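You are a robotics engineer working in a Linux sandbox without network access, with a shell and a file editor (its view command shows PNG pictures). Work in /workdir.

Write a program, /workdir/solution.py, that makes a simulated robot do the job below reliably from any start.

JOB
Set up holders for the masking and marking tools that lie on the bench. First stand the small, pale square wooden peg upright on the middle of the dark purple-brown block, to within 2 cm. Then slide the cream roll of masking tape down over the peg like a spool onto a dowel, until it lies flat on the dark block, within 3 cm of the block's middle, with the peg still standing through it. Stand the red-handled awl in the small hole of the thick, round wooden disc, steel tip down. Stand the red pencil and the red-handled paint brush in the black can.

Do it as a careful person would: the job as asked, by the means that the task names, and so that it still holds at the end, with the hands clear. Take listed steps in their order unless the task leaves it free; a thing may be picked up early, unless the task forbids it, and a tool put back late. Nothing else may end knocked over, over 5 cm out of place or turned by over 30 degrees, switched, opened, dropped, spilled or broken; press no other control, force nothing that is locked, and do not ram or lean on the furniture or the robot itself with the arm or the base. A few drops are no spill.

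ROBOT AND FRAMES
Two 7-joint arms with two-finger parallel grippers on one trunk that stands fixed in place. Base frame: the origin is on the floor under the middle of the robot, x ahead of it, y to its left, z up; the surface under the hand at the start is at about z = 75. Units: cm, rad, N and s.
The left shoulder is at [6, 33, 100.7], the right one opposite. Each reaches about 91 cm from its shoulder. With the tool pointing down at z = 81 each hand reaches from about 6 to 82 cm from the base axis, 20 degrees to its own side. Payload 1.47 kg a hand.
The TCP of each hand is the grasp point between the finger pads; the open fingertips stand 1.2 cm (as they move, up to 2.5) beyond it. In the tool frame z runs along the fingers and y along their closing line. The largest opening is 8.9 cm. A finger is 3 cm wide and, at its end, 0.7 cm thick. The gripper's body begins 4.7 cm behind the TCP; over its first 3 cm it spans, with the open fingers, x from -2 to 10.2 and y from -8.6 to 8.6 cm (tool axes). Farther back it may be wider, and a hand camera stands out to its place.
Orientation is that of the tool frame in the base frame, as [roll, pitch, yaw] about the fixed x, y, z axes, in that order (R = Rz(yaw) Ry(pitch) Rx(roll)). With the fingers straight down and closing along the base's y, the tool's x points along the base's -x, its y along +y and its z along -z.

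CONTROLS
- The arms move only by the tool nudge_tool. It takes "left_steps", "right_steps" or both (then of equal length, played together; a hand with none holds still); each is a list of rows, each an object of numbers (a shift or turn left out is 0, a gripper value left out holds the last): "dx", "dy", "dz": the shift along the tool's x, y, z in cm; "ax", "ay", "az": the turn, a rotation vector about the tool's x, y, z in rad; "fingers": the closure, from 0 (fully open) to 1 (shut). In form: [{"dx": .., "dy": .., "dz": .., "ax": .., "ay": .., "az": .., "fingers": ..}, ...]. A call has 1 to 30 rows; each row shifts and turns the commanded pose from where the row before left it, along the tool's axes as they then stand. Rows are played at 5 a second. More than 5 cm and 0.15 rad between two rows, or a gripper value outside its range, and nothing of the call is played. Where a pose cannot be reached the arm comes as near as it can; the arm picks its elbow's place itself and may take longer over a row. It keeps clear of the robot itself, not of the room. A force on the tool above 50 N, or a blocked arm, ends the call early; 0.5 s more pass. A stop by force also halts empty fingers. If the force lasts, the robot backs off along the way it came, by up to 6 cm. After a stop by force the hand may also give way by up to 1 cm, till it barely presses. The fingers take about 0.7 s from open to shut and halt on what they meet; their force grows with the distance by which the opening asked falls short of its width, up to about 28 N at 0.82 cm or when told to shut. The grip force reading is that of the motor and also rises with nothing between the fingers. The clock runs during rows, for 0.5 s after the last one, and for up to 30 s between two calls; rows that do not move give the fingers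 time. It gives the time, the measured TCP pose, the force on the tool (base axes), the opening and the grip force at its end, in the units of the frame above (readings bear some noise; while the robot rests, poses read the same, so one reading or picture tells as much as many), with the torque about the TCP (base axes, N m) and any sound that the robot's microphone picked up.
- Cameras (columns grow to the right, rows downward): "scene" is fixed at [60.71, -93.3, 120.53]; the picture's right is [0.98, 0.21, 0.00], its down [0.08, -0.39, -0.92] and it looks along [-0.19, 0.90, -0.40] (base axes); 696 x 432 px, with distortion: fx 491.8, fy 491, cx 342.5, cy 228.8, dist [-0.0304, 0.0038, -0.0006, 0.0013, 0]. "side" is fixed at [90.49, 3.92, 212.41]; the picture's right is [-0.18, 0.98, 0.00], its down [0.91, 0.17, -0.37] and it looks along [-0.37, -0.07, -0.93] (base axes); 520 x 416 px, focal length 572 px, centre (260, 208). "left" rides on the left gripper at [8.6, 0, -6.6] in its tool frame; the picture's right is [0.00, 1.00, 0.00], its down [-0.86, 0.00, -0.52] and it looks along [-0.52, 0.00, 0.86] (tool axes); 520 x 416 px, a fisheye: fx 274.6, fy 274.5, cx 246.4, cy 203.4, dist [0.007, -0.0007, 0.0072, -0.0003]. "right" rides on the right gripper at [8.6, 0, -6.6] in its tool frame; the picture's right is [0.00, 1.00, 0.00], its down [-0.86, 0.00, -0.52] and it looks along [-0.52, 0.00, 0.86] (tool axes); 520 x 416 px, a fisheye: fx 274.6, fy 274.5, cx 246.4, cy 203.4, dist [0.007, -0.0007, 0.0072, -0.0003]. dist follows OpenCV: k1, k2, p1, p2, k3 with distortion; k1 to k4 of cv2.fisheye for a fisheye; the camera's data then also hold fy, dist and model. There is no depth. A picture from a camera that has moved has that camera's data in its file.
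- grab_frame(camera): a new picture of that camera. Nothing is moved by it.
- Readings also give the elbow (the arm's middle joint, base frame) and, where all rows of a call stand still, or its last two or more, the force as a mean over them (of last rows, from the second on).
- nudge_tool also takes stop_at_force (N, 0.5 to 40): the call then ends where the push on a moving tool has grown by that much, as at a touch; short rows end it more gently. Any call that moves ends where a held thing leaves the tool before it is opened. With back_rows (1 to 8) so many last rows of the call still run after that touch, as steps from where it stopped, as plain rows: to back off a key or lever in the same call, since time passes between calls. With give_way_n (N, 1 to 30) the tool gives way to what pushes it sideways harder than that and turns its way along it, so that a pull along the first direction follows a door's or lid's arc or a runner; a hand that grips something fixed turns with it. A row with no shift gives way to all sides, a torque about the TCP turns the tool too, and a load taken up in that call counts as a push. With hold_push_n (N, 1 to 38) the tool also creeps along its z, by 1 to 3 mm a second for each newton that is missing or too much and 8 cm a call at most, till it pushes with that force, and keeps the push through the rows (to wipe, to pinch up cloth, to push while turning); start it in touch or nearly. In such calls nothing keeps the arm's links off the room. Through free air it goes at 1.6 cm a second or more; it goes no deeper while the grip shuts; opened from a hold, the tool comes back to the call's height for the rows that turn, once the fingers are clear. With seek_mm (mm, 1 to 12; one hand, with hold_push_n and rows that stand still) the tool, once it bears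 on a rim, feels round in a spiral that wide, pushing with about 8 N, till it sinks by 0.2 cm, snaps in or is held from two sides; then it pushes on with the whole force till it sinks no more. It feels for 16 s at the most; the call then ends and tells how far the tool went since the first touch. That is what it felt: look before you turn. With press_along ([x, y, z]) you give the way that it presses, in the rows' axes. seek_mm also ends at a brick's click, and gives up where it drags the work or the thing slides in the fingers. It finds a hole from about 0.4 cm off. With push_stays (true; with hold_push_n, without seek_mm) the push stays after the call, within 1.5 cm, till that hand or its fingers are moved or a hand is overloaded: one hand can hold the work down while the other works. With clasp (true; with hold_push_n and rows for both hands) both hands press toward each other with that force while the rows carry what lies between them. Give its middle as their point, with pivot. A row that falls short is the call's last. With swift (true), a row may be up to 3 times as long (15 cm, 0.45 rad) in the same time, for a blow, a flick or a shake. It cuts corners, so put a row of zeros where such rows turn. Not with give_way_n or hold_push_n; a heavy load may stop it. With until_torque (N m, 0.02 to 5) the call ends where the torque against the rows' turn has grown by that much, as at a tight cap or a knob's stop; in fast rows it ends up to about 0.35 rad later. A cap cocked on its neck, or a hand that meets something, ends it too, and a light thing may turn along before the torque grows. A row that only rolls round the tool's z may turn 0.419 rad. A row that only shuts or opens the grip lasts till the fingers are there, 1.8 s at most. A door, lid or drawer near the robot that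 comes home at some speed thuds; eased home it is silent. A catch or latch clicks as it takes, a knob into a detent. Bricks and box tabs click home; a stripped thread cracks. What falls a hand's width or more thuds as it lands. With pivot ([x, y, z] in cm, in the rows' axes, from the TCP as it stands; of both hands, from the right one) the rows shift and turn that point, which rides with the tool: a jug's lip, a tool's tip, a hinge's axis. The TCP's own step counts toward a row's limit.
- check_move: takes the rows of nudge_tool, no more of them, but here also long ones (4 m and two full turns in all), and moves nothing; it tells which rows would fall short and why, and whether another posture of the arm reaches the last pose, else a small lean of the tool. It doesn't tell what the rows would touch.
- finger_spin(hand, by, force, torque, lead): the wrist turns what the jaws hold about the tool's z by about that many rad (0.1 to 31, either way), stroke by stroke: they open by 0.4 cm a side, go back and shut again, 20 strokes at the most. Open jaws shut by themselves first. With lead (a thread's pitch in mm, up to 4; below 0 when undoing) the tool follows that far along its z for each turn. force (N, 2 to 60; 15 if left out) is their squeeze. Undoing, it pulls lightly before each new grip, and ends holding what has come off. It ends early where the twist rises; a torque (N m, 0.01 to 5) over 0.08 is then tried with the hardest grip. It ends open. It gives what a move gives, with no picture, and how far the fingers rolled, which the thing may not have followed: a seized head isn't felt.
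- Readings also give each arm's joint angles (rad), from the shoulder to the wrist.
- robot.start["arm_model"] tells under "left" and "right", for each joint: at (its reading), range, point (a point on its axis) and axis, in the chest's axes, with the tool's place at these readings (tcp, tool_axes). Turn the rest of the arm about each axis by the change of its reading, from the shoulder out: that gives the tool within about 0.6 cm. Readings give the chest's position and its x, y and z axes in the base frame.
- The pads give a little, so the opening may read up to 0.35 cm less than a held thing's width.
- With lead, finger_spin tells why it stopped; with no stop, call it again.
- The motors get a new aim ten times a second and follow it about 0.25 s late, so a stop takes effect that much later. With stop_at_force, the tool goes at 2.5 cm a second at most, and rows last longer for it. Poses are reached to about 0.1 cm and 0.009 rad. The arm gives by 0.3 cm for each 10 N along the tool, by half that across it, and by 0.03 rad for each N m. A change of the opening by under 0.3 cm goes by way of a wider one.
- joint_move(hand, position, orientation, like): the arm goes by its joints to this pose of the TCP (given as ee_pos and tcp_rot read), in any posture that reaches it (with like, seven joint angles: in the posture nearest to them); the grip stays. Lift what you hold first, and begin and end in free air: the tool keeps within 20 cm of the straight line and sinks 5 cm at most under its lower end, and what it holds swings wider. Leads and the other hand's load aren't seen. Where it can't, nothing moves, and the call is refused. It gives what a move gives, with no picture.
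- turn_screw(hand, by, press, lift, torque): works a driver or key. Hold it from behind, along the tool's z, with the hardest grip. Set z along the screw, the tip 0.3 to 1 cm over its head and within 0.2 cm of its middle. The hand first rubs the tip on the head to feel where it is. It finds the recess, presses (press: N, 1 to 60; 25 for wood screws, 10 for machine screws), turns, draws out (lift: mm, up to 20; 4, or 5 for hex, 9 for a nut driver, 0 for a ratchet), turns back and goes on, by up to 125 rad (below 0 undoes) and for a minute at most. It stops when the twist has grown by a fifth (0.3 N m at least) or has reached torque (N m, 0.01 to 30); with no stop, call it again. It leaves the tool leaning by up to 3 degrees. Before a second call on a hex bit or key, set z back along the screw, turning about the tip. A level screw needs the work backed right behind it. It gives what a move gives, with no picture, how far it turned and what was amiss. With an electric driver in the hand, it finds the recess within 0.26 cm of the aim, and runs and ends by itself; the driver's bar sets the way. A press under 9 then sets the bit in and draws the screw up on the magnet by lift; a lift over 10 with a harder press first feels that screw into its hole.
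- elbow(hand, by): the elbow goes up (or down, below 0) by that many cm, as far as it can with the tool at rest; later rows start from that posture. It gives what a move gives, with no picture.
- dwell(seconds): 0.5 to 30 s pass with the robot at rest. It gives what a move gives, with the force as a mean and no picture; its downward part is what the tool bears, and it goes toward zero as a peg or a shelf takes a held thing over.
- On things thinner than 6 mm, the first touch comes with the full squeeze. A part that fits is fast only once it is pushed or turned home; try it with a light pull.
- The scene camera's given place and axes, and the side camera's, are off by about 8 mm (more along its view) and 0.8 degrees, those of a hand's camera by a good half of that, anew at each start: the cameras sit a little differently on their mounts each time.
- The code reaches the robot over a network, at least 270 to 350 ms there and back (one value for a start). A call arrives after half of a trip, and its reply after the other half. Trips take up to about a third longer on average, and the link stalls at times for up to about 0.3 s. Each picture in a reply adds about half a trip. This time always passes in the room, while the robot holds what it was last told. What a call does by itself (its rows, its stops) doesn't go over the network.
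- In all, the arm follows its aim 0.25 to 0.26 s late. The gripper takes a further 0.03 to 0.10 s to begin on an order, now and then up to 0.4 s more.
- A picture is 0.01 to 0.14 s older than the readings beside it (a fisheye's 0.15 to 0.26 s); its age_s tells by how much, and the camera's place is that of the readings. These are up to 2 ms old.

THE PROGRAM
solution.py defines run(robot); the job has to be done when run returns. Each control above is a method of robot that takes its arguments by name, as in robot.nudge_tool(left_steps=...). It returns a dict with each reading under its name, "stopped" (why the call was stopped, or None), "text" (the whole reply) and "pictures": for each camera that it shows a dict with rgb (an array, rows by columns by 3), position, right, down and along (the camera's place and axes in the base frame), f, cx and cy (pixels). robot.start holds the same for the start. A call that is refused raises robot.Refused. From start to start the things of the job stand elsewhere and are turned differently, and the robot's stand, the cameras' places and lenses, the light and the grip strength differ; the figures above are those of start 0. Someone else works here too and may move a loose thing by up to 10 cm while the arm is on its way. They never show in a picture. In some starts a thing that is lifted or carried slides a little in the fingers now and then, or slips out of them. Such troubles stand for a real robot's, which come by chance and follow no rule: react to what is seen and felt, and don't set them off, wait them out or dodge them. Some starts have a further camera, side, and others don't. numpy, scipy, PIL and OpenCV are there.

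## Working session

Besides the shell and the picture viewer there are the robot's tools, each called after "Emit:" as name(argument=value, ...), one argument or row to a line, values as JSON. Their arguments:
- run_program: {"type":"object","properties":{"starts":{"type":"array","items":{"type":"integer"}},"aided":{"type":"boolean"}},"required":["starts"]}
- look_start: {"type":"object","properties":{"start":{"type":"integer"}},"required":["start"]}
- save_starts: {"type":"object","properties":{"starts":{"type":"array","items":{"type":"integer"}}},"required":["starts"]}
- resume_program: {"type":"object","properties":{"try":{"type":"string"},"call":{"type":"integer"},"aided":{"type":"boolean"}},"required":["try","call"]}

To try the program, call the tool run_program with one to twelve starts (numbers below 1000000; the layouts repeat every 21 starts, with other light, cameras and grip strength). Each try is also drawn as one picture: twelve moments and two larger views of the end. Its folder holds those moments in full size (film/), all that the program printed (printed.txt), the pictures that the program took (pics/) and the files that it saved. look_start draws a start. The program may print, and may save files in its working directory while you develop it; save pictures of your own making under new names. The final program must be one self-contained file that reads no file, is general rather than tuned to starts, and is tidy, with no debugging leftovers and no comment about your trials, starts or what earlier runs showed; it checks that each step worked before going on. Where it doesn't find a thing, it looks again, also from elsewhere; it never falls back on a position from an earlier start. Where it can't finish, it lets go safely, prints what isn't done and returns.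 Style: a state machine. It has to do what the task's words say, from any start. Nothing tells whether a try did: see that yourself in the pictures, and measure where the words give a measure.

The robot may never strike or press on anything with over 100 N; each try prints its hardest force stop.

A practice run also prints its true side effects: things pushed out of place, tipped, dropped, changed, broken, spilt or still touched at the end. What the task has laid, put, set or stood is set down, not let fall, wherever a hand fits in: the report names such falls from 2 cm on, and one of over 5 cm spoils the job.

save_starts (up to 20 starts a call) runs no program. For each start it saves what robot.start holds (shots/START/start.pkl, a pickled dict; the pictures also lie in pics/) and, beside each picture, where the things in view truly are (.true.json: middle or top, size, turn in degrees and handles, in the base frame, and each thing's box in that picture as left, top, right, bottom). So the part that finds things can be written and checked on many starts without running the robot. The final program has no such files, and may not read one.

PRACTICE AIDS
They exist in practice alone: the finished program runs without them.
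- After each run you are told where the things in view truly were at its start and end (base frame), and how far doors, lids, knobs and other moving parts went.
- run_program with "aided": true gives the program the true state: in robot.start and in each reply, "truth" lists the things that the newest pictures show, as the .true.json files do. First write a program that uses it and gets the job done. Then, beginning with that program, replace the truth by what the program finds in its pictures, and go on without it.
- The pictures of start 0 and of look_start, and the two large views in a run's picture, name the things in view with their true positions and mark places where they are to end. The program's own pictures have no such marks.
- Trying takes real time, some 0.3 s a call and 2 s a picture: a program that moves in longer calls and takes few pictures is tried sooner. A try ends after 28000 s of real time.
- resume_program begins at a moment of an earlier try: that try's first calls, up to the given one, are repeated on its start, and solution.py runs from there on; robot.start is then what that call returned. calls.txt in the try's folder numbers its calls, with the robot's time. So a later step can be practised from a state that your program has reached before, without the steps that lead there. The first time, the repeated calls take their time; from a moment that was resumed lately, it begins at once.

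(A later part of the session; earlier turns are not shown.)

```bash
cd /workdir; cat dev/parts/40_views.py dev/parts/50_fitting.py dev/parts/60_bench.py
```

```text
# ------------------------------------------------------------------------------------ pictures

# Brightness, redness and yellowness as logarithms against the bench: usual value and spread.
TONES = {"black": ((-2.0, -0.15, -0.32), (0.9, 0.3, 0.3)),
         "purple": ((-0.75, 0.19, -0.22), (0.7, 0.13, 0.14)),
         "cream": ((0.46, -0.08, -0.06), (0.28, 0.1, 0.1)),
         "pine": ((0.0, 0.07, 0.18), (0.7, 0.1, 0.09)),
         "steel": ((0.25, -0.14, -0.22), (0.6, 0.15, 0.15)),
         "grey": ((-0.75, -0.03, -0.17), (0.55, 0.25, 0.25))}


def edge_field(tones, softness):
    """Edge normals as vectors of doubled angle; strong edges approach length 1."""
    down, right = np.gradient(cv2.GaussianBlur(tones, (0, 0), 0.8), axis=(0, 1))
    xx, yy = dot(right, right), dot(down, down)
    return np.dstack([xx - yy, 2 * dot(right, down)]) / (xx + yy + softness ** 2)[..., None]


def doubled_normal(tangents):
    x, y = np.moveaxis(unit(tangents), -1, 0)
    return np.stack([y * y - x * x, -2 * x * y], -1)


def sample(image, pixels):
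    """The image's values at an array of pixels."""
    table = pixels.reshape(-1, pixels.shape[-2], 2).astype(np.float32)
    return cv2.remap(image, table, None, cv2.INTER_LINEAR).reshape(pixels.shape[:-1]
                                                                   + image.shape[2:])


class View:
    """A picture of a hand's fisheye camera, with its tones taken against the bench's tone; the
    usual one serves if too little of the bench shows. The robot's parts and the things on the
    bench are given as clouds of points."""

    def __init__(self, picture, side, mounting, usual, robot_parts, things):
        self.side, self.robot_parts = side, robot_parts
        self.focal = np.array([picture["f"], picture["fy"]])
        self.centre = np.array([picture["cx"], picture["cy"]])
        self.lens = np.append(np.array(picture["dist"])[::-1], 1)
        axes = np.column_stack([picture["right"], picture["down"], picture["along"]])
        self.nominal = frame(picture["position"], Rotation.from_matrix(axes).as_matrix())
        self.logs = np.log(np.asarray(picture["rgb"], np.float32) + 10)
        self.mount(mounting)
        tones = self.logs @ np.float32([[1 / 3, 1.5, 0], [1 / 3, -1.5, 1.5], [1 / 3, 0, -1.5]])
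        bench = plane_grid(BENCH, 1.0, ((32, 76), (-56, 56))).reshape(-1, 3)
        near = self.sees(bench, self.hidden_by(self.depths, things)) & (norm(bench - self.eye) < 60)
        self.bench_tone = (np.median(sample(tones, self.project(bench[near])), 0)
                           if near.sum() > 300 else usual)
        self.tones = tones - self.bench_tone
        self.edges = cv2.GaussianBlur(edge_field(self.tones, 0.04), (0, 0), 1.0)
        glare = (picture["rgb"].max(-1) > 250) & (picture["rgb"].min(-1) > 200)
        self.tones[glare, 1:] = TONES["cream"][0][1:]

    def mount(self, mounting):
        """Apply the correction of the camera's place on its mount."""
        self.pose = self.nominal @ mounting
        self.eye = self.pose[:3, 3]
        depths = np.zeros(self.logs.shape[:2], np.float32)
        cv2.circle(depths, tuple(int(v) for v in self.centre), int(1.1 * self.focal[0]), 999, -1)
        depths[:2] = depths[-2:] = depths[:, :2] = depths[:, -2:] = 0
        self.depths = self.hidden_by(depths, self.robot_parts, 5)

    def project(self, points):
        x, y, z = np.moveaxis(local(self.pose, points), -1, 0)
        off_axis = np.hypot(x, y) + 1e-9
        angle = np.minimum(np.arctan2(off_axis, z), 1.5)
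        scale = angle * np.polyval(self.lens, angle ** 2) / off_axis
        return self.centre + self.focal * np.stack([x * scale, y * scale], -1)

    def hidden_by(self, depths, clouds, rim=3):
        """How far one sees at each pixel once the hulls of these clouds stand in the way."""
        for cloud in clouds:
            ahead = local(self.pose, cloud)
            cloud = cloud[(ahead[:, 2] > 0.5) & (norm(ahead) > 4.5)]
            if len(cloud) > 3:
                hull = cv2.convexHull(self.project(cloud).astype(np.int32))
                depth = float(norm(cloud.mean(0) - self.eye))
                layer = cv2.fillConvexPoly(np.full_like(depths, 999), hull, depth)
                depths = np.minimum(depths, cv2.polylines(layer, [hull], True, depth, rim))
        return depths

    def sees(self, points, depths, pixels=None):
        column, row = np.moveaxis(self.project(points) if pixels is None else pixels, -1, 0)
        reach = depths[np.clip(row, 0, depths.shape[0] - 1).astype(int),
                       np.clip(column, 0, depths.shape[1] - 1).astype(int)]
        return norm(points - self.eye) < reach


def bench_matches(views):
    """Marks in the bench's grain that two views share, as (view, view, rays, rays)."""
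    step = 0.15
    grid = plane_grid(BENCH, step)
    grains, masks = [], []
    for view in views:
        pixels = view.project(grid)
        light = sample(view.tones[..., 0].copy(), pixels)
        fine, mid, coarse, wide = (cv2.GaussianBlur(light, (0, 0), s) for s in (1, 3, 7, 12))
        grains.append(np.clip(128 + 900 * (fine - coarse), 0, 255).astype(np.uint8))
        plain = (view.sees(grid, view.depths, pixels) & (np.abs(mid - wide) < 0.2)
                 & (norm(grid[..., :2] - view.eye[:2]) < 45))
        masks.append(cv2.erode(plain.astype(np.uint8), np.ones((23, 23), np.uint8)))
    for i, j in combinations(range(len(views)), 2):
        marks = cv2.goodFeaturesToTrack(grains[i], 40, 0.03, 20, mask=masks[i] & masks[j],
                                        blockSize=11)
        if marks is None:
            continue
        found = cv2.calcOpticalFlowPyrLK(grains[i], grains[j], marks, None, winSize=(25, 25),
                                         maxLevel=2)[0]
        pairs = [(a, b) for a, b in zip(marks[:, 0], found[:, 0]) if norm(a - b) * step < 3.5
                 and cv2.matchTemplate(cv2.getRectSubPix(grains[i], (25, 25), a),
                                       cv2.getRectSubPix(grains[j], (25, 25), b),
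                                       cv2.TM_CCOEFF_NORMED)[0, 0] > 0.8]
        if pairs:
            points = grid[0, 0] + np.array(pairs)[..., ::-1] @ np.eye(2, 3) * step
            yield i, j, local(views[i].pose, points[:, 0]), local(views[j].pose, points[:, 1])


def calibrate(views):
    """The corrections of both cameras' mounts that make the views agree on the bench's grain."""
    matches = list(bench_matches(views))
    if sum(len(match[2]) for match in matches) < 60:
        raise Setback("the cameras find too few marks on the bench")
    spread = np.array([0.5, 0.5, 0.8, 0.009, 0.009, 0.009] * 2)

    def mountings(values):
        return dict(zip(SIDES, nudged(np.eye(4), (values * spread).reshape(2, 6), np.eye(4))))

    def gaps(values):
        mounts = mountings(values)
        poses = [view.nominal @ mounts[view.side] for view in views]
        return np.vstack([on_bench(poses[i], a) - on_bench(poses[j], b) for i, j, a, b in matches])

    def on_bench(pose, rays):
        rays = rays @ pose[:3, :3].T
        return pose[:2, 3] + rays[:, :2] * (BENCH - pose[2, 3]) / rays[:, 2:]

    values = np.zeros(12)
    slopes = np.stack([(gaps(0.1 * e) - gaps(values)).ravel() / 0.1 for e in np.eye(12)], 1)
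    for tolerance in (1, 0.5, 0.25, 0.12, 0.08, 0.08, 0.08, 0.08):
        gap = gaps(values)
        weights = np.repeat(100 / (1 + (gap ** 2).sum(1) / tolerance ** 2) ** 2, 2)
        values = values - np.linalg.solve(slopes.T @ (slopes * weights[:, None]) + np.eye(12),
                                          slopes.T @ (weights * gap.ravel()) + values)
    return mountings(values)


def stereo_points(a, b):
    """Points of the scene, from two views that were taken at the same height."""
    step, base = 0.25, norm(b.eye - a.eye)
    along = unit((b.eye - a.eye) * (1, 1, 0))
    lowest = -int(0.7 * base / step)
    count = 16 * int(2.0 * base / step / 16 + 1)
    columns = np.arange(-42 - (lowest + count) * step, 42 - lowest * step, step)
    grid = ((a.eye + b.eye) / 2 * (1, 1, 0) + BENCH * Z + columns[None, :, None] * along
            + np.arange(-42, 42, step)[:, None, None] * np.cross(Z, along))
    images = [np.clip(60 * sample(v.logs, v.project(grid)) - 110, 0, 255).astype(np.uint8)
              for v in (a, b)]
    matcher = cv2.StereoSGBM_create(lowest, count, 5, P1=150, P2=1200, disp12MaxDiff=1,
                                    preFilterCap=31, uniquenessRatio=12, speckleWindowSize=60,
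                                    speckleRange=1)
    disparity = matcher.compute(*images) / 16
    valid = disparity > -5
    offset = disparity[valid, None] * step
    points = grid[valid] + (a.eye - grid[valid]) * offset / (base + offset)
    return points[a.sees(points, a.depths) & b.sees(points, b.depths)]


def height_map(views):
    """Heights over the bench for each square centimetre of AREA; NaN where nothing was seen."""
    shape = plane_grid(0, 1.0).shape[:2]
    maps = []
    for a, b in combinations(views, 2):
        if a.side == b.side and 8 < norm(a.eye - b.eye) < 24:
            points = stereo_points(a, b)
            counts = np.histogramdd(points + (0.5, 0.5, 0.25 - BENCH), shape + (50,),
                                    AREA + ((-1, 24),))[0]
            above = np.cumsum(counts[..., ::-1], -1) >= 5
            maps.append(np.where(above[..., -1], above.sum(-1) / 2 - 1.5, np.nan))
    maps = np.array(maps)
    backers = np.array([(np.abs(maps - one) <= 1.0).sum(0) for one in maps])
    heights = np.take_along_axis(maps, (backers + np.nan_to_num(maps) / 99).argmax(0)[None], 0)[0]
    return np.where(backers.max(0) >= 2, heights, np.nan)
# ------------------------------------------------------------------- finding things in pictures

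def likeness(tones, colour):
    """How well tones match a colour. A plain part only counts, against a match, if it is red."""
    if colour in TONES:
        usual, spread = np.float32(TONES[colour])
        return np.exp(-0.5 * norm((tones - usual) / spread) ** 2)
    return np.clip((tones[..., 1] - 0.3) / 0.4, 0, 1) * (1 if colour == "red" else -1)


def closeness(view, points):
    return 1 / (1 + (norm(points - view.eye) / 38) ** 6)


class Matcher:
    """Compares poses of a shape with what some views show; other clouds may hide it."""

    def __init__(self, shape, views, others):
        self.shape = shape
        self.sights = [(view, view.hidden_by(view.depths, others)) for view in views]

    def best_sights(self, pose):
        cloud = placed(pose, self.shape.cloud[::5])
        worth = np.array([(view.sees(cloud, depths) * closeness(view, cloud)).mean()
                          for view, depths in self.sights])
        return [self.sights[i] for i in np.argsort(-worth)[:4] if worth[i] >= 0.1 * worth.max()]

    def outline(self, poses, view, depths):
        """The outline's points in the shape's frame, pixels, tangents there and which show."""
        points, tangents, seen = self.shape.outline(placed(inv(poses), view.eye[None])[..., 0, :])
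        pixels = view.project(placed(poses, points))
        tangents = view.project(placed(poses, points + 0.1 * tangents)) - pixels
        return points, pixels, tangents, seen & view.sees(placed(poses, points), depths, pixels)

    def score(self, poses):
        """For poses near each other: how well each matches, from 0 to 1."""
        shape = self.shape
        edge = edge_mass = colour = colour_mass = 0
        for view, depths in self.best_sights(poses[0]):
            weight = closeness(view, poses[0, :3, 3])
            _, pixels, tangents, seen = self.outline(poses, view, depths)
            along = dot(sample(view.edges, pixels), doubled_normal(tangents))
            edge = edge + weight * (along * seen).sum(-1)
            edge_mass = edge_mass + weight * (seen.sum(-1) + 5)
            spots = placed(poses, shape.spots)
            pixels = view.project(spots)
            seen = view.sees(spots, depths, pixels)
            if shape.normals is not None:
                normals = shape.normals @ np.swapaxes(poses[:, :3, :3], 1, 2)
                seen &= dot(unit(view.eye - spots), normals) > 0.15
            tones = sample(view.tones, pixels)
            for name in set(shape.colours):
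                these = shape.colours == name
                colour = colour + weight * (likeness(tones[:, these], name) * seen[:, these]).sum(-1)
            colour_mass = colour_mass + weight * ((seen & (shape.colours != "plain")).sum(-1) + 1)
        return np.sqrt(np.maximum(edge / edge_mass, 0) * np.maximum(colour / colour_mass, 0.05))

    def coverage(self, pose, within):
        """The share of the shape that the best of the views within this distance has in sight."""
        cloud = placed(pose, self.shape.cloud)
        return max([view.sees(cloud, depths).mean() for view, depths in self.sights
                    if norm(view.eye - pose[:3, 3]) < within], default=0)

    def refine(self, pose, spread, basis=None, tries=60):
        """The best pose near this one, and its score. The spread tells how far it may shift and
        turn along the axes of the basis."""
        basis = frame(pose[:3, 3]) if basis is None else basis
        best = np.zeros(6)
        for scale in (1, 0.4, 0.15):
            changes = np.vstack([best, best + scale * RANDOM.normal(size=(tries, 6))])
            scores = self.score(nudged(pose, changes * spread, basis))
            best = changes[np.argmax(scores - 0.004 * (changes ** 2).sum(1))]
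        sights = self.best_sights(nudged(pose, best * spread, basis))
        for reach in (4, 3, 2, 2):
            poses = nudged(pose, (best + 0.01 * np.eye(7, 6, -1)) * spread, basis)
            slopes, gaps = map(np.concatenate, zip(*(self.edge_gaps(poses, *sight, reach)
                                                     for sight in sights)))
            best = best + np.linalg.solve(slopes.T @ slopes + np.eye(6), slopes.T @ gaps - best)
        pose = nudged(pose, best * spread, basis)
        return pose, self.score(pose[None])[0]

    def edge_gaps(self, poses, view, depths, reach):
        """Weighted gaps from the first pose's outline to the nearest edges in the picture, and
        how the outline moves on the way to each further pose."""
        points, pixels, tangents, seen = self.outline(poses[0], view, depths)
        normals = unit(tangents)[:, ::-1] * (1, -1)
        offsets = np.arange(-reach - 0.5, reach + 0.6, 0.5)
        profiles = np.exp(sample(view.logs, pixels[:, None] + offsets[:, None] * normals[:, None]))
        steepness = norm(profiles[:, 2:] - profiles[:, :-2]) / profiles.mean((1, 2))[:, None]
        offsets = offsets[1:-1]
        peak = offsets[(steepness * np.exp(-(offsets / reach) ** 2)).argmax(1)]
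        mass = steepness ** 3 * np.exp(-(offsets - peak[:, None]) ** 2 / 2)
        gaps = (mass * offsets).sum(1) / (mass.sum(1) + 1e-12)
        weights = seen * np.minimum(steepness.max(1) / 0.15, 1) / (1 + (2 * gaps / reach) ** 2)
        moves = dot(view.project(placed(poses[1:], points)) - pixels, normals).T / 0.01
        return moves * weights[:, None] / 2, gaps * weights / 2

    def level_fields(self, grid, colours):
        """Edges and likeness to the colours on a level grid, as a mean over the views."""
        fields, mass = 0, 0.05
        for view, depths in self.sights:
            pixels = view.project(grid)
            tones = sample(view.tones, pixels)
            weight = np.float32(view.sees(grid, depths, pixels) * closeness(view, grid))[..., None]
            layers = [edge_field(tones, 0.07)] + [likeness(tones, colour) for colour in colours]
            fields, mass = fields + weight * np.dstack(layers), mass + weight
        return np.moveaxis(cv2.GaussianBlur(fields / mass, (0, 0), 0.7), 2, 0)

    def proposals(self, rest, area, count):
        """Likely poses of the shape as it rests like this, anywhere in the area and at any yaw."""
        shape, step, colours = self.shape, 0.3, sorted(set(self.shape.colours))
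        top = placed(rest, shape.spots)[:, 2].max()
        grid = plane_grid(top, step, area)
        rows, columns = grid.shape[:2]
        size = [fft.next_fast_len(n + 32, True) for n in (rows, columns)]
        spectra = fft.rfft2(self.level_fields(grid, colours), size)
        poses = [turn(Z, yaw) @ rest for yaw in shape.yaws]
        best, chosen = np.full((rows, columns), -1.0), np.zeros((rows, columns), int)
        for index, pose in enumerate(poses):
            points, tangents, _ = shape.outline(local(pose, 999 * Z))
            directions = doubled_normal((tangents @ pose[:3, :3].T)[:, 1::-1])
            kernel = np.zeros((len(spectra), *size), np.float32)
            for layers, points, values in (
                    (kernel[:2], placed(pose, points), 1.5 * directions),
                    (kernel[2:], placed(pose, shape.spots), shape.colours[:, None] == colours)):
                level = points[:, 2] > top - 0.8
                cells = np.rint(-points[level, :2] / step).astype(int)
                np.add.at(layers, (slice(None), *cells.T), values[level].T / level.sum())
            response = fft.irfft2((spectra * fft.rfft2(kernel)).sum(0), size)[:rows, :columns]
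            chosen[response > best] = index
            best = np.maximum(best, response)
        peaks = np.argwhere(best == ndimage.maximum_filter(best, 9))
        peaks = peaks[np.argsort(-best[tuple(peaks.T)])[:count]]
        return [shift(*grid[i, j, :2]) @ poses[chosen[i, j]] for i, j in peaks]


def tip_beside_hole(view, hole):
    """A view's measure of how far a dark, upright spike hangs beside a small hole: the direction
    across the view and the distance along it. None if the two cannot be made out."""
    step, sight = 0.04, unit(view.eye - hole)
    aside = unit(np.cross(Z, sight))
    up = np.cross(sight, aside)
    across, along = np.arange(-30, 31) * step, np.arange(-30, 85) * step
    grid = hole + across[:, None] * aside + along[:, None, None] * up
    light = ndimage.gaussian_filter(sample(view.tones, view.project(grid))[..., 0], 1.5)
    beside = np.minimum(np.roll(light, 11, 1), np.roll(light, -11, 1))
    ridge = np.where(np.abs(across) < 0.7, beside - light, 0)
    spot = np.minimum(ridge, np.roll(light, 11, 0) - light)[15:46]
    row = 15 + ndimage.gaussian_filter(spot, 2).max(1).argmax()
    first = row + int(max(1.2 * up[2], 0.5) / step)
    profiles = [ridge[row - 1:row + 2].mean(0), ridge[first:first + 22].mean(0)]
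    if spot.max() < 0.2 or profiles[1].max() < 0.08:
        return None
    hole_at, tip_at = (np.average(across, weights=np.maximum(profile - 0.5 * profile.max(), 0))
                       for profile in profiles)
    return aside, tip_at - hole_at
# ----------------------------------------------------------------------------------- the bench

# How far a pose may shift and turn when it is fitted anew.
RESTING = np.array([0.3, 0.3, 0.005, 0.0005, 0.0005, 0.06])
LOOSE = np.array([0.5, 0.5, 0.5, 0.1, 0.1, 0.1])
GRIPPED = np.array([0.4, 0.1, 0.4, 0.05, 0.08, 0.04])
SLIDING = np.array([1.3, 0, 1.6, 0, 0.25, 0])


def resting(shape, level, attitude=np.eye(4)):
    """The pose of a shape that rests on a level surface above the origin."""
    return raised(attitude, level - placed(attitude, shape.cloud)[:, 2].min())


def around(point, reach):
    return tuple((middle - reach, middle + reach) for middle in point[:2])


class Bench:
    """What is known of the bench: the things of the job and the clutter around them."""

    def __init__(self):
        self.things = things_of_the_job()
        self.cells = plane_grid(BENCH, 1.0)
        self.flat = np.zeros(self.cells.shape[:2], bool)
        self.first_sights = {}  # for each thing, its first pose and a matcher on those views
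        self.set_clutter(np.full(self.flat.shape, 22.0))

    def __getitem__(self, name):
        return next(thing for thing in self.things if thing.name == name)

    def others(self, *left_out):
        return [thing for thing in self.things if thing.pose is not None and thing not in left_out]

    def set_clutter(self, heights):
        solid = (np.arange(40) < heights[..., None] + 0.5) & (heights[..., None] > 0)
        self.clutter = ndimage.distance_transform_edt(~solid) - 0.5

    def map_clutter(self, heights):
        """Take from a height map all that stands on the bench but the things of the job."""
        known = ~np.isnan(heights)
        self.flat = ndimage.binary_erosion(ndimage.binary_closing(known, iterations=2), iterations=3)
        clouds = np.vstack([thing.cloud for thing in self.others()])
        apart = cdist(self.cells.reshape(-1, 3)[:, :2], clouds[:, :2]).min(1).reshape(known.shape)
        for thing in self.others():
            if not isinstance(thing.shape, Rod):
                apart[norm(self.cells[..., :2] - thing.position[:2]) < 3] = 0
        heights = np.where(known & (apart > 1.3), heights, 0)
        labels, count = ndimage.label(heights > 1.2)
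        index = np.arange(count + 1)
        real = ((ndimage.sum(labels > 0, labels, index) >= 12)
                & (ndimage.maximum(apart, labels, index) > 3.5))
        heights = np.where(real[labels], heights, 0)
        heights = np.where(known | (apart < 1.3), heights, ndimage.maximum_filter(heights, 7))
        self.set_clutter(np.where(~known & (self.cells[..., 0] > 77), 22.0, heights))

    def clearance(self, points, *left_out):
        """How far the points are from the clutter, the robot's mast and the things."""
        cells = np.moveaxis(points - self.cells[0, 0], -1, 0)
        room = ndimage.map_coordinates(self.clutter, cells, order=1, mode="nearest")
        room = np.minimum(room, norm(points[..., :2]) - 7)
        for thing in self.others(*left_out):
            near = norm(points - thing.position) < 19
            room[near] = np.minimum(room[near], thing.distance(points[near]))
        return room

    def pieces(self, *left_out):
        return [placed(thing.pose, piece) for thing in self.others(*left_out)
                for piece in thing.shape.pieces]

    def matcher(self, thing, views):
        return Matcher(thing.shape, views, self.pieces(thing))

    def search(self, thing, views, rests, area, spread=RESTING):
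        """Look for a thing in an area. If it is there, take its pose and return True."""
        matcher = self.matcher(thing, views)
        best = thing.sure
        for rest in rests:
            for proposal, twin in product(matcher.proposals(rest, area, 3), thing.shape.look_alikes):
                pose, score = matcher.refine(proposal @ twin, spread)
                if score > best and self.is_plausible(thing, pose, score):
                    thing.pose, best = pose, score
        return best > thing.sure

    def is_plausible(self, thing, pose, score):
        """A match has to be clear of the bench and the other things. And it must not be a mere
        look-alike that already lay there when the thing was first seen elsewhere."""
        cloud = placed(pose, thing.shape.cloud)
        if cloud[:, 2].min() < BENCH - 0.5 or any(
                other.distance(cloud).min() < -0.35
                for other in self.others(thing) if other.lies_on_bench):
            return False
        if thing not in self.first_sights:
            return True
        origin, matcher = self.first_sights[thing]
        return distance_between(origin, pose) < 9 or matcher.refine(pose, LOOSE)[1] < 0.75 * score

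    def search_anyhow(self, thing, views, area):
        """Look for a thing that may have fallen over or come to lie on something."""
        attitudes = [np.eye(4)] + ([turn(Y, 90)] if thing.name == "peg" else [])
        rests = [resting(thing.shape, BENCH + level, attitude)
                 for level in (0, 4.5, 2.3) for attitude in attitudes]
        return (self.search(thing, views, rests, area)
                or self.search(thing, views, rests, area, 1.5 * LOOSE))

    def follow(self, thing, views):
        """Fit a thing at rest to new views, also if it was moved. Tells whether it is there."""
        pose, score = self.matcher(thing, views).refine(thing.pose, RESTING)
        if distance_between(pose, thing.pose) > 0.5:
            score = 0
        rest = shift(*-thing.position[:2]) @ thing.pose
        if score < thing.sure and self.search(thing, views, [rest], around(thing.position, 22)):
            return True
        if score > 0.7 * thing.sure:
            thing.pose = pose
        return score > 0.7 * thing.sure

    def follow_held(self, thing, views, pads):
        """Fit a thing between a hand's pads to new views, also if it has slid or turned there.
        Tells whether it could be made out."""
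        matcher = self.matcher(thing, views)
        on_pads = placed(pads, np.array(list(product((-1.5, 0, 1.5), (0,), (-1.5, 0, 1.5)))))
        slides = np.zeros((1, 6))
        for scale in (1, 0.3, 0.12):
            slides = np.repeat(slides, 1200 // len(slides), 0)
            slides += scale * RANDOM.normal(size=slides.shape)
            poses = nudged(thing.pose, slides * SLIDING, pads)
            held = thing.shape.distance(placed(inv(poses), on_pads)).min(1) < 0.6
            worth = matcher.score(np.vstack([thing.pose[None], poses]))[1:] * held
            best = np.argsort(0.002 * dot(slides, slides) - worth)[:30]
            slides = slides[best]
        fits = [matcher.refine(pose, GRIPPED, pads) for pose in (thing.pose, *poses[best[:2]])]
        pose, score = max(fits, key=lambda fit: fit[1] + 0.03 * (fit is fits[0]))
        if score > 0.6 * thing.sure:
            thing.pose = pose
        return score > 0.6 * thing.sure

    def glance_over(self, views, *left_out):
        """Notice if things that are in good sight have been moved."""
        for thing in self.others(*left_out):
            matcher = self.matcher(thing, views)
            if (thing.lies_on_bench and matcher.coverage(thing.pose, 45) > 0.7
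                    and matcher.score(thing.pose[None])[0] < 0.8 * thing.sure):
                self.follow(thing, views)
```

```bash
cd /workdir; cat dev/parts/70_planner.py
```

```text
# ------------------------------------------------------------------------------------ planning

TRAVEL = 0.35  # the cost of a radian of joint travel


def other_side(side):
    return SIDES[side == "left"]


def sphere_gaps(a, a_radii, b, b_radii):
    """For each row of spheres a, the least gap to the spheres b."""
    return (norm(a[..., :, None, :] - b[..., None, :, :]) - a_radii[:, None] - b_radii).min((-1, -2))


def crowding(room):
    """The cost of having so little room."""
    return 6 * np.exp(-room / 0.8) if room > 0.15 else np.inf


@dataclass
class Load:
    """A thing in a hand; the grip is its pose in the tool's frame."""
    side: str
    thing: Thing
    grip: np.ndarray

    @property
    def cloud(self):
        return placed(self.grip, self.thing.shape.cloud)


@dataclass
class Options:
    """Ways that an arm can follow, the postures in which they begin, and their costs."""
    ways: np.ndarray
    joints: np.ndarray
    costs: np.ndarray

    def cheapest_from(self, joints):
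        costs = self.costs + TRAVEL * norm(self.joints - joints)
        best = np.argmin(costs)
        return self.ways[best], self.joints[best], costs[best]


@dataclass
class Plan:
    """How a thing is to be picked up, and where that is expected to bring it."""
    side: str
    hold: object
    options: Options
    cost: float
    outcome: np.ndarray


class Planner:
    def __init__(self, body, bench):
        self.body, self.bench = body, bench
        self.shunned = {side: [] for side in SIDES}  # postures that did not serve

    def hand_room(self, way, opening, *left_out, floor=BENCH - 0.15):
        """How much room the hand has along a way; below 0 it would hit something."""
        points, spare = hand_cloud(round(opening, 1), 0.7)
        hand = placed(way, points)
        if (hand[..., 2] - 1.5 * spare).min() < floor:
            return -1.0
        return (self.bench.clearance(hand, *left_out) - spare).min()

    def load_room(self, way, load, *left_out):
        carried = placed(way, load.cloud)
        carried = np.linspace(carried[:-1], carried[1:], 4)
        return self.bench.clearance(carried, load.thing, *left_out).min() + 0.1

    def arm_room(self, side, spheres):
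        """How much room the arm has from the bench, from what stands there and from itself."""
        forearm, radii = spheres[:, Arm.FOREARM], Arm.RADII
        room = np.minimum(self.bench.clearance(forearm, *self.carried_by(side)),
                          forearm[..., 2] - BENCH)
        return np.minimum((room - radii[Arm.FOREARM]).min(1),
                          sphere_gaps(spheres[:, Arm.HAND], radii[Arm.HAND],
                                      spheres[:, Arm.UPPER_ARM], radii[Arm.UPPER_ARM]))

    def carried_by(self, side):
        load = self.body.load
        return [load.thing] if load and load.side == side else []

    def taken_by_other(self, side):
        """Spheres around the other arm, followed by those that it may take up as it puts a load
        down."""
        other = other_side(side)
        spheres = self.body.arms[other].spheres(self.body.joints(other)[None])[1][0]
        drops = (0, 8, 16) if self.carried_by(other) else (0,)
        return np.vstack([spheres - drop * Z for drop in drops]), np.tile(Arm.RADII, len(drops))

    def room(self, side, joints):
        """How much room an arm with all that it holds has in each posture, as things stand."""
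        tool, spheres = self.body.arms[side].spheres(joints)
        others = self.taken_by_other(side)
        points = placed(tool, hand_cloud(round(self.body.opening(side), 1), 1.5)[0])
        rooms = [self.arm_room(side, spheres), sphere_gaps(spheres, Arm.RADII, *others)]
        if self.carried_by(side):
            carried = placed(tool, self.body.load.cloud[::3])
            points = np.hstack([points, carried])
            rooms.append(sphere_gaps(carried, np.zeros(1), *others))
        rooms += [self.bench.clearance(points, *self.carried_by(side)).min(1),
                  points[..., 2].min(1) - BENCH]
        return np.min(rooms, 0)

    def options(self, side, ways_and_costs):
        """The postures from which the arm can follow some of these ways, or None."""
        if not ways_and_costs:
            return None
        arm, (ways, costs) = self.body.arms[side], map(np.array, zip(*ways_and_costs))
        wrists = ways[:, -1, :3, 3] - 24.7 * ways[:, -1, :3, 2]
        costs = np.where(norm(wrists - arm.pivots[1]) < 72, costs, np.inf)
        chosen = np.argsort(costs)[:min(60, np.isfinite(costs).sum())]
        if not len(chosen):
            return None
        seeds = arm.seeds(ways[chosen, 0], self.body.joints(side))
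        index = np.repeat(chosen, seeds.shape[1])
        first, fine = arm.solve(ways[index, 0], seeds.reshape(-1, 7), 26, 18)
        joints, strain = first, 0
        for goals in np.moveaxis(ways[index], 1, 0):
            further, reached = arm.solve(goals, joints, 6)
            room = self.arm_room(side, arm.spheres(further)[1])
            fine &= reached & (room > 1) & (np.abs(further - joints).max(1) < 0.9)
            strain = np.maximum(strain, arm.strain(further) + norm(further - joints)
                                + 2 * np.exp(-np.maximum(room, 0) / 3))
            joints = further
        if not fine.any():
            return None
        strain += sum(3 * (norm(first - posture) < 0.8) for posture in self.shunned[side])
        return Options(ways[index[fine]], first[fine], (costs[index] + strain)[fine])

    def pick_ways(self, thing, hold):
        """Ways of the tool from a hover by a close look to the grip, and their costs."""
        ways = []
        for grip in thing.pose @ hold.tools:
            if grip[2, 2] < -0.5:
                lowest = placed(grip, hand_cloud(round(hold.opening, 1), 0.7)[0])[:, 2].min()
                close = raised(grip, max(thing.top + 1.5 - lowest, 3))
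                way = np.array([raised(close, 4) @ shift(z=-7), close, grip])
                load = Load(None, thing, inv(grip) @ thing.pose)
                room = min(self.hand_room(way, hold.opening, thing), self.load_room(way[:2], load) + 0.5)
                ways.append((way, crowding(room)))
        return ways

    def place_ways(self, step, load, width):
        """Ways of the tool from a hover by the holder's mouth to the goal, and their costs."""
        ways, opening = [], width + step.leeway
        for entry, goal, cost in step.targets(load.grip):
            way = np.array([raised(entry, 5), entry, goal]) @ inv(load.grip)
            room = self.hand_room(way, opening, load.thing, step.brushed, floor=BENCH - 0.7)
            if room > 0:
                room = min(room, self.load_room(way, load, step.holder, step.brushed))
            ways.append((way, cost + crowding(room)))
        return ways

    def can_pick(self, step):
        return any(self.options(side, ways) for hold in step.holds()
                   for ways in [self.pick_ways(step.thing, hold)] for side in SIDES)

    def transfer(self, step, whim):
        """The cheapest plan for one arm to pick up the step's thing and put it down, or None.
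        Each hold gets a chance cost of up to the whim, so that a new try may use another."""
        holds = [replace(hold, cost=hold.cost + whim * RANDOM.random()) for hold in step.holds()]
        ranked = [(hold.cost + min(cost for _, cost in ways), hold, ways) for hold in holds
                  if (ways := self.pick_ways(step.thing, hold))]
        plans, bound = [], np.inf
        for rank, hold, ways in sorted(ranked, key=lambda entry: entry[0]):
            if rank >= bound or len(plans) > 7:
                break
            if any(np.array_equal(hold.tools, plan.hold.tools) for plan in plans):
                continue
            picks = {side: options for side in SIDES if (options := self.options(side, ways))}
            load = Load(None, step.thing, inv(hold.tools[0]))
            ways = self.place_ways(step, load, hold.width) if picks else []
            for side, pick in picks.items():
                place = self.options(side, ways)
                if place:
                    onward = TRAVEL * cdist(pick.joints, place.joints) + place.costs
                    pick.costs += onward.min(1) + hold.cost
                    _, joints, cost = pick.cheapest_from(self.body.joints(side))
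                    outcome = place.cheapest_from(joints)[0][-1] @ load.grip
                    plans.append(Plan(side, hold, pick, cost, outcome))
                    bound = min(bound, cost - 2.5)
        return min(plans, key=lambda plan: plan.cost, default=None)

    def route(self, side, goal):
        """Postures that lead the arm to the goal through free air, or None. A load is kept low
        and over the bench if that can be done."""
        arm, start = self.body.arms[side], self.body.joints(side)
        ends = np.array([start, goal])
        rooms = self.room(side, ends)
        if rooms[1] < 0.5:
            return None
        margin = min(3.0, rooms.min() - 0.3)
        places = arm.forward(ends)[0][:, :3, 3]

        def free(joints, leeway):
            place = arm.forward(joints)[0][:, :3, 3]
            low = np.minimum(places.min(0), (36, 99, 999)) - leeway * np.array([0.3, 1, 1])
            within = ((place > low) & (place < places.max(0) + leeway)).all(1)
            return within & (self.room(side, joints) > margin)

        for leeway in (12, 22, 50) if self.carried_by(side) else (25, 50):
            blend, noise = RANDOM.random((600, 1)), RANDOM.normal(size=(600, 7))
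            nodes = start + blend * (goal - start) + noise * RANDOM.random((600, 1)) * leeway / 35
            nodes = np.clip(nodes, arm.low + 0.35, arm.high - 0.35)
            nodes = np.vstack([ends, nodes[free(nodes, leeway)][:120]])
            lengths, checked = cdist(nodes, nodes) + 0.3, set()
            while len(checked) < 150:
                costs, before = dijkstra(lengths, indices=1, return_predecessors=True)
                if np.isinf(costs[0]):
                    break
                path = [0]
                while path[-1] != 1:
                    path.append(before[path[-1]])
                for i, j in set(zip(path, path[1:])) - checked:
                    checked.add((i, j))
                    between = np.linspace(nodes[i], nodes[j], int(lengths[i, j] / 0.06))
                    if not free(between, leeway).all():
                        lengths[i, j] = lengths[j, i] = np.inf
                if np.isfinite(lengths[path[:-1], path[1:]]).all():
                    return nodes[path]
        return None

    def go(self, side, options):
        """Bring the arm to the beginning of a cheap one of the ways. Returns that way, or None."""
        for _ in range(4):
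            way, goal, cost = options.cheapest_from(self.body.joints(side))
            route = self.route(side, goal) if np.isfinite(cost) else None
            if route is not None and self.travel(side, route):
                return way
            options.costs[norm(options.joints - goal) < 0.8] = np.inf
        return None

    def travel(self, side, route):
        """Swing from posture to posture. Tells whether the robot agreed to all of it."""
        for before, after in zip(route, route[1:]):
            count = int(np.abs(after - before).max() / 1.2) + 2
            for joints in np.linspace(before, after, count)[1:]:
                try:
                    self.body.swing(side, joints)
                except Refusal:
                    self.shunned[side].append(route[-1])
                    return False
        return True

    def go_to_any(self, side, poses, costs, focus=None):
        """Go to a cheap one of the tool poses that the arm can take, without coming between its
        own camera and a focus. Tells whether there is one."""
        order = np.argsort(costs)[:np.isfinite(costs).sum()]
        for first in range(0, len(order), 60):
            options = self.options(side, [(poses[i, None], costs[i]) for i in order[first:first + 60]])
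            if options:
                options.costs[self.room(side, options.joints) < 3] = np.inf
                if focus is not None:
                    tool, spheres = self.body.arms[side].spheres(options.joints)
                    sights = np.linspace((tool @ CAMERA)[:, :3, 3], focus, 12, axis=1)
                    gaps = sphere_gaps(sights, np.zeros(1), spheres[:, :12], Arm.RADII[:12])
                    options.costs[gaps < 3] = np.inf
                if self.go(side, options) is not None:
                    return True
        return False

    def park(self, side):
        sign = self.body.arms[side].sign
        if sign * self.body.tool(side)[1, 3] < 50 or self.body.tool(side)[2, 3] < 103:
            poses = np.array([shift(30, 53 * sign, 108) @ turn(Z, yaw) @ POINTING_DOWN
                              for yaw in range(0, 360, 30)])
            self.go_to_any(side, poses, np.zeros(len(poses)))

    def aim_camera(self, side, focus, wish, used, *subjects):
        """Bring a hand's camera to where it has a free sight of a point of these things, away
        from the viewpoints already used. The wish gives a cost for each direction from the point
        to the camera. Tells whether it could."""
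        poses, eyes = [], []
        for azimuth, elevation, distance in product(range(0, 360, 20), (30, 45, 60, 75),
                                                    (27, 33, 40, 50, 62)):
            bearing = frame(focus) @ turn(Z, azimuth) @ turn(Y, -elevation) @ shift(distance)
            for roll in (0, 60, -60, 130, -130):
                camera = bearing @ turn(Y, -90) @ turn(Z, 90 + roll) @ turn(X, -15)
                poses.append(camera @ inv(CAMERA))
                eyes.append(camera[:3, 3])
        poses, eyes = np.array(poses), np.array(eyes)
        sights = focus + (eyes - focus)[:, None] * np.linspace(0.25, 1, 12)[:, None]
        others, hands = self.taken_by_other(side), placed(poses, Arm.ON_TOOL)
        free = ((self.bench.clearance(sights, *subjects).min(1) > 1.5)
                & (sphere_gaps(sights[:, 2:], np.zeros(1), others[0][:len(Arm.RADII)], Arm.RADII) > 1)
                & (sphere_gaps(hands, Arm.RADII[-6:], *others) > 3) & (hands[..., 0].min(1) > 12)
                & (np.minimum(self.bench.clearance(hands), hands[..., 2] - BENCH)
                   > Arm.RADII[-6:] + 2).all(1))
        reach = norm(hands[:, 0] - self.body.arms[side].pivots[1])
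        ways = unit(eyes - focus)
        costs = (wish(ways) + sum(6 * np.maximum(ways @ unit(eye - focus), 0) ** 6 for eye in used)
                 + norm(eyes - focus) / 8 + np.abs(reach - 45) / 25 + poses[:, 2, 2])
        return self.go_to_any(side, poses, np.where(free & (reach < 70), costs, np.inf), focus)
```

```bash
cd /workdir; cat dev/parts/80_steps.py
```

```text
# ------------------------------------------------------------------------ holds and the steps

@dataclass
class Hold:
    """A way to grip a thing: tool poses in its frame that differ only by its symmetry."""
    tools: np.ndarray
    width: float
    opening: float
    cost: float


def peg_holds():
    for (quarter, width), pitch, depth, gap in product(((0, 4.1), (90, 3.8)), (0, 25, -25, 50, -50),
                                                       (0, 1.2), (3.2, 1.6)):
        tool = turn(Z, quarter) @ shift(z=1.9) @ POINTING_DOWN @ turn(Y, pitch) @ shift(z=-depth)
        tools = [turn(X, flip) @ turn(Z, yaw) @ tool for flip, yaw in product((0, 180), repeat=2)]
        yield Hold(np.array(tools), width, width + gap, abs(pitch) / 25 + depth + 2 / gap)


def tape_holds(shape):
    """The wall is pinched with a corner of the fingers, and the hand leans along the wall so
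    that it passes beside the peg."""
    depth = 1.6
    for lean, sense in product((55, 48), (1, -1)):
        behind, ahead = depth * np.tan(np.radians(lean)) ** np.array([1, -1])
        inner = np.sqrt(shape.bore ** 2 - ((behind + ahead) / 2) ** 2)
        width = shape.radius - inner
        corner = shift(inner + width / 2, sense * (behind - ahead) / 2, shape.top - depth)
        tool = (corner @ turn(Z, -90 * sense) @ POINTING_DOWN @ turn(Y, lean)
                @ shift(1.5, 0, -fingertip(width)))
        tools = [turn(Z, yaw) @ tool for yaw in range(0, 360, 15)]
        yield Hold(np.array(tools), width, width + 2.0, (55 - lean) / 7)


def rod_holds(shape, places, pitches=(12, 25)):
    """The fingertips reach nearly as deep as the rod's underside, at these places from its head."""
    leans = [(0, 0), (0, 6), (0, -6)] + [(pitch, 0) for pitch in pitches]
    for place, (pitch, roll), flip, gap in product(places, leans, (0, 180), (1.8, 1.0)):
        x = place - shape.length / 2
        width, thickness = 2 * shape.section(np.linspace(x - 1.5, x + 1.5, 7)).max(0)[1:]
        low = 0.1 - thickness / 2 + 1.5 * np.sin(np.radians(pitch + abs(roll)))
        tool = (shift(x + 0.7 * np.sign(pitch), 0, low) @ POINTING_DOWN @ turn(X, roll)
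                @ turn(Y, -pitch) @ turn(Z, flip) @ shift(z=-fingertip(width)))
        yield Hold(tool[None], width, width + gap, pitch / 6 + abs(roll) / 4 + flip / 90
                   + 1.5 / gap + abs(place - places[0]) / 2)


class Step:
    """Put a thing in its place on a holder.

    holds()         the ways to grip the thing for this
    targets(grip)   for a thing so gripped, rows of (pose just over the holder, final pose, cost)
    achieved()      whether the thing is in its place, by the poses last seen
    """

    leeway = 2.0  # how much wider the fingers open to let go
    aim = 0.25  # how exactly the thing is to hang over its place
    slack = 1.0  # how far over its place it may come to bear
    play = RESTING  # how it may settle once it is let go
    brushed = None  # a thing that the hand passes too closely to keep a margin
    after = None  # a step that has to be done before

    def __init__(self, words, thing, holder):
        self.words, self.thing, self.holder = words, thing, holder
        self.guide = holder  # what the thing is lined up with
        self.place = None  # where the thing was brought since it was last picked up

    @property
    def is_known(self):
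        return all(thing.pose is not None for thing in (self.thing, self.holder, self.guide))

    @property
    def foot(self):
        return min(self.thing.cloud, key=lambda point: point[2])

    def offset(self):
        return norm((self.thing.position - self.holder.position)[:2])

    def sits_flat(self):
        return abs(self.thing.pose[2, 2]) > 0.985 and abs(self.thing.bottom - self.holder.top) < 0.8

    def sharpen(self, views):
        """Make the poses of the hanging thing and its holder agree better with these views."""

    def guesses(self):
        """Poses in which the thing may have come to rest after it was let go."""
        return self.place[None]


class StandPeg(Step):
    def holds(self):
        return peg_holds()

    def targets(self, grip):
        upright = turn(X, 180 * (inv(grip)[2, 2] > 0))
        goal = resting(self.thing.shape, self.holder.top, upright)
        for yaw in range(0, 360, 15):
            pose = shift(*self.holder.position[:2]) @ turn(Z, yaw) @ goal
            yield raised(pose, 2), pose, 0

    def is_covered_by(self, thing):
        return (thing.pose is not None and thing.bottom > self.holder.top - 2
                and norm((thing.position - self.holder.position)[:2]) < 9)

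    def achieved(self):
        return self.sits_flat() and self.offset() < 1.8


class ThreadTape(Step):
    leeway, aim = 0.75, 0.1

    def __init__(self, words, thing, after):
        super().__init__(words, thing, after.holder)
        self.after = after
        self.guide = self.brushed = after.thing

    def holds(self):
        return tape_holds(self.thing.shape)

    def targets(self, grip):
        """A face of the peg is to be towards the inner finger. On the way down the roll moves
        over a little more, to make room for the finger's links."""
        tool, peg = inv(grip), self.guide
        sense = np.sign(np.cross(tool[:3, 3], tool[:3, 2])[2])
        pinch = tool[:3, 1] * dot(tool[:3, 1], tool[:3, 3])
        facing = turn(Z, -np.degrees(np.arctan2(pinch[1], pinch[0])))
        yaw = np.degrees(np.arctan2(peg.pose[1, 0], peg.pose[0, 0]))
        for face, skew in product(range(0, 360, 90), (12, 0, 24)):
            centre = shift(*peg.position[:2]) @ turn(Z, yaw + face + sense * skew)
            yield (centre @ shift(0.4, -0.1 * sense) @ resting(self.thing.shape, peg.top + 1, facing),
                   centre @ shift(0.72, -0.33 * sense)
                   @ resting(self.thing.shape, self.holder.top, facing), abs(skew - 12) / 10 + face % 180 / 150)

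    def achieved(self):
        threaded = norm((self.thing.position - self.guide.position)[:2]) < 2
        return self.sits_flat() and self.offset() < 2.8 and threaded


class StandAwl(Step):
    leeway, aim, play = 1.6, 0.08, LOOSE

    def holds(self):
        return rod_holds(self.thing.shape, (2.7, 1.7, 4.2))

    def sharpen(self, views):
        """Close over the disc, the tip and the hole are measured against each other directly."""
        disc, tip = self.holder, placed(self.thing.pose, self.thing.shape.length / 2 * X[None])[0]
        hole = disc.position + disc.shape.top * Z
        measures = [tip_beside_hole(view, hole) for view in views if norm(tip - hole) < 1.6]
        rows = [(aside, dot(aside, tip - hole) - apart) for aside, apart in filter(None, measures)]
        if rows:
            ways, errors = map(np.array, zip(*rows))
            error = np.linalg.solve(ways.T @ ways + 0.03 * np.eye(3), ways.T @ errors)
            disc.pose = frame(error) @ disc.pose

    def targets(self, grip):
        disc = self.holder
        for yaw in range(0, 360, 15):
            upright = shift(*disc.position[:2]) @ turn(Z, yaw) @ turn(Y, 90)
            yield (resting(self.thing.shape, disc.top + 0.7, upright),
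                   resting(self.thing.shape, disc.bottom + disc.shape.floor, upright), 0)

    def achieved(self):
        return (self.thing.pose[2, 0] < -0.94 and self.foot[2] < self.holder.top - 1.2
                and norm((self.foot - self.holder.position)[:2]) < 0.8)


class StandInCan(Step):
    leeway, slack, play = 1.6, 1.8, LOOSE

    def __init__(self, words, thing, holder, fellow):
        super().__init__(words, thing, holder)
        self.fellow = fellow  # the other thing that goes into the can

    def leaning(self, lean, head_up):
        """The rod's pose as it stands on the origin and leans towards -x."""
        return turn(Y, 90 - lean) @ shift(-self.thing.shape.length / 2) @ turn(Z, 180 * (not head_up))

    def compartments(self):
        """The parts of the can beside what already leans in it, as half spaces (normal, level)."""
        fellow = self.fellow
        if fellow.pose is None or norm((fellow.position - self.holder.position)[:2]) > 4.5:
            return [(Z, 0)]
        across = unit(np.cross(Z, fellow.pose[:3, 0]))
        return [(normal, (fellow.cloud @ normal).max()) for normal in (across, -across)]

    def targets(self, grip):
        """The rod goes down where it has the most room. If it can, it already leans away from the
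        hand, so that it tips only a little when let go."""
        shape, can = self.thing.shape, self.holder
        floor = can.bottom + can.shape.floor
        feet = plane_grid(0, 0.4, around(can.position, 3.2)).reshape(-1, 1, 3)
        for yaw, lean in product(range(0, 360, 12), (18, 8, 0)):
            pose = turn(Z, yaw) @ resting(shape, floor, self.leaning(lean, inv(grip)[0, 3] < 0))
            cloud = placed(pose, shape.cloud)
            inside = feet + cloud[cloud[:, 2] < can.top + 0.8]
            from_wall = can.shape.bore - norm((inside - can.position)[..., :2]).max(1)
            for normal, level in self.compartments():
                room = np.minimum(from_wall, (inside @ normal).min(1) - level)
                goal = frame(feet[room.argmax(), 0]) @ pose
                if room.max() > 0.3:
                    yield (raised(goal, can.top + 1.5 - floor), goal,
                           (18 - lean) / 12 + 1 / room.max())

    def guesses(self):
        can = self.holder
        floor = can.bottom + can.shape.floor + 0.3
        poses = [self.place]
        yaws = np.array([shift(*can.position[:2], floor) @ turn(Z, yaw) for yaw in range(0, 360, 8)])
        for lean, aside in product((0, 8, 15, 22, 28, 34), np.linspace(-3.5, 3.5, 11)):
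            forth = (can.top - floor) * np.tan(np.radians(lean)) - np.sqrt(15 - aside ** 2)
            if np.hypot(forth, aside) < can.shape.bore:
                poses += list(yaws @ shift(forth, aside) @ self.leaning(lean, self.place[2, 0] < 0))
        return np.array(poses)

    def achieved(self):
        return (abs(self.thing.pose[2, 0]) > 0.7 and self.foot[2] < self.holder.bottom + 3
                and norm((self.foot - self.holder.position)[:2]) < self.holder.shape.radius + 0.5)


class StandPencil(StandInCan):
    def holds(self):
        """By the eraser's end or, failing that, by the point."""
        yield from rod_holds(self.thing.shape, (2.5, 1.6))
        for hold in rod_holds(self.thing.shape, (2.7,)):
            yield replace(hold, tools=turn(Z, 180) @ hold.tools, cost=hold.cost + 1)


class StandBrush(StandInCan):
    def holds(self):
        return rod_holds(self.thing.shape, (2.5, 1.6), (12, 25, 45))


class SetAside(Step):
    """Lay a thing that is in the way, or hard to get at, on a free part of the bench."""

    def __init__(self, thing, bench):
        super().__init__(f"set the {thing.name} aside", thing, None)
        self.bench = bench
        shape, cells = thing.shape, bench.cells[::4, ::4][bench.flat[::4, ::4]]
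        cells = cells[(np.abs(cells[:, 0] - 46) < 16) & (np.abs(cells[:, 1]) < 46)]
        poses = np.array([shift(*cell[:2]) @ turn(Z, yaw) @ resting(shape, BENCH)
                          for cell in cells for yaw in range(0, 360, 45)])
        clouds = placed(poses, shape.cloud[::4])
        rows, columns = np.moveaxis(np.rint(clouds - bench.cells[0, 0]).astype(int), -1, 0)[:2]
        room = bench.clearance(clouds, thing).min(1) * bench.flat[rows, columns].all(1)
        costs = 20 / np.clip(room, 0.1, 10) + norm(poses[:, :3, 3] - thing.position) / 15
        self.places = [(raised(poses[i], 2), poses[i], costs[i]) for i in np.argsort(costs)[:24]]

    def holds(self):
        shape = self.thing.shape
        if isinstance(shape, Rod):
            return rod_holds(shape, (4.5, 2.5, 6.5, 9, 12))
        return peg_holds() if isinstance(shape, Box) else tape_holds(shape)

    def targets(self, grip):
        return self.places

    def achieved(self):
        return True
```

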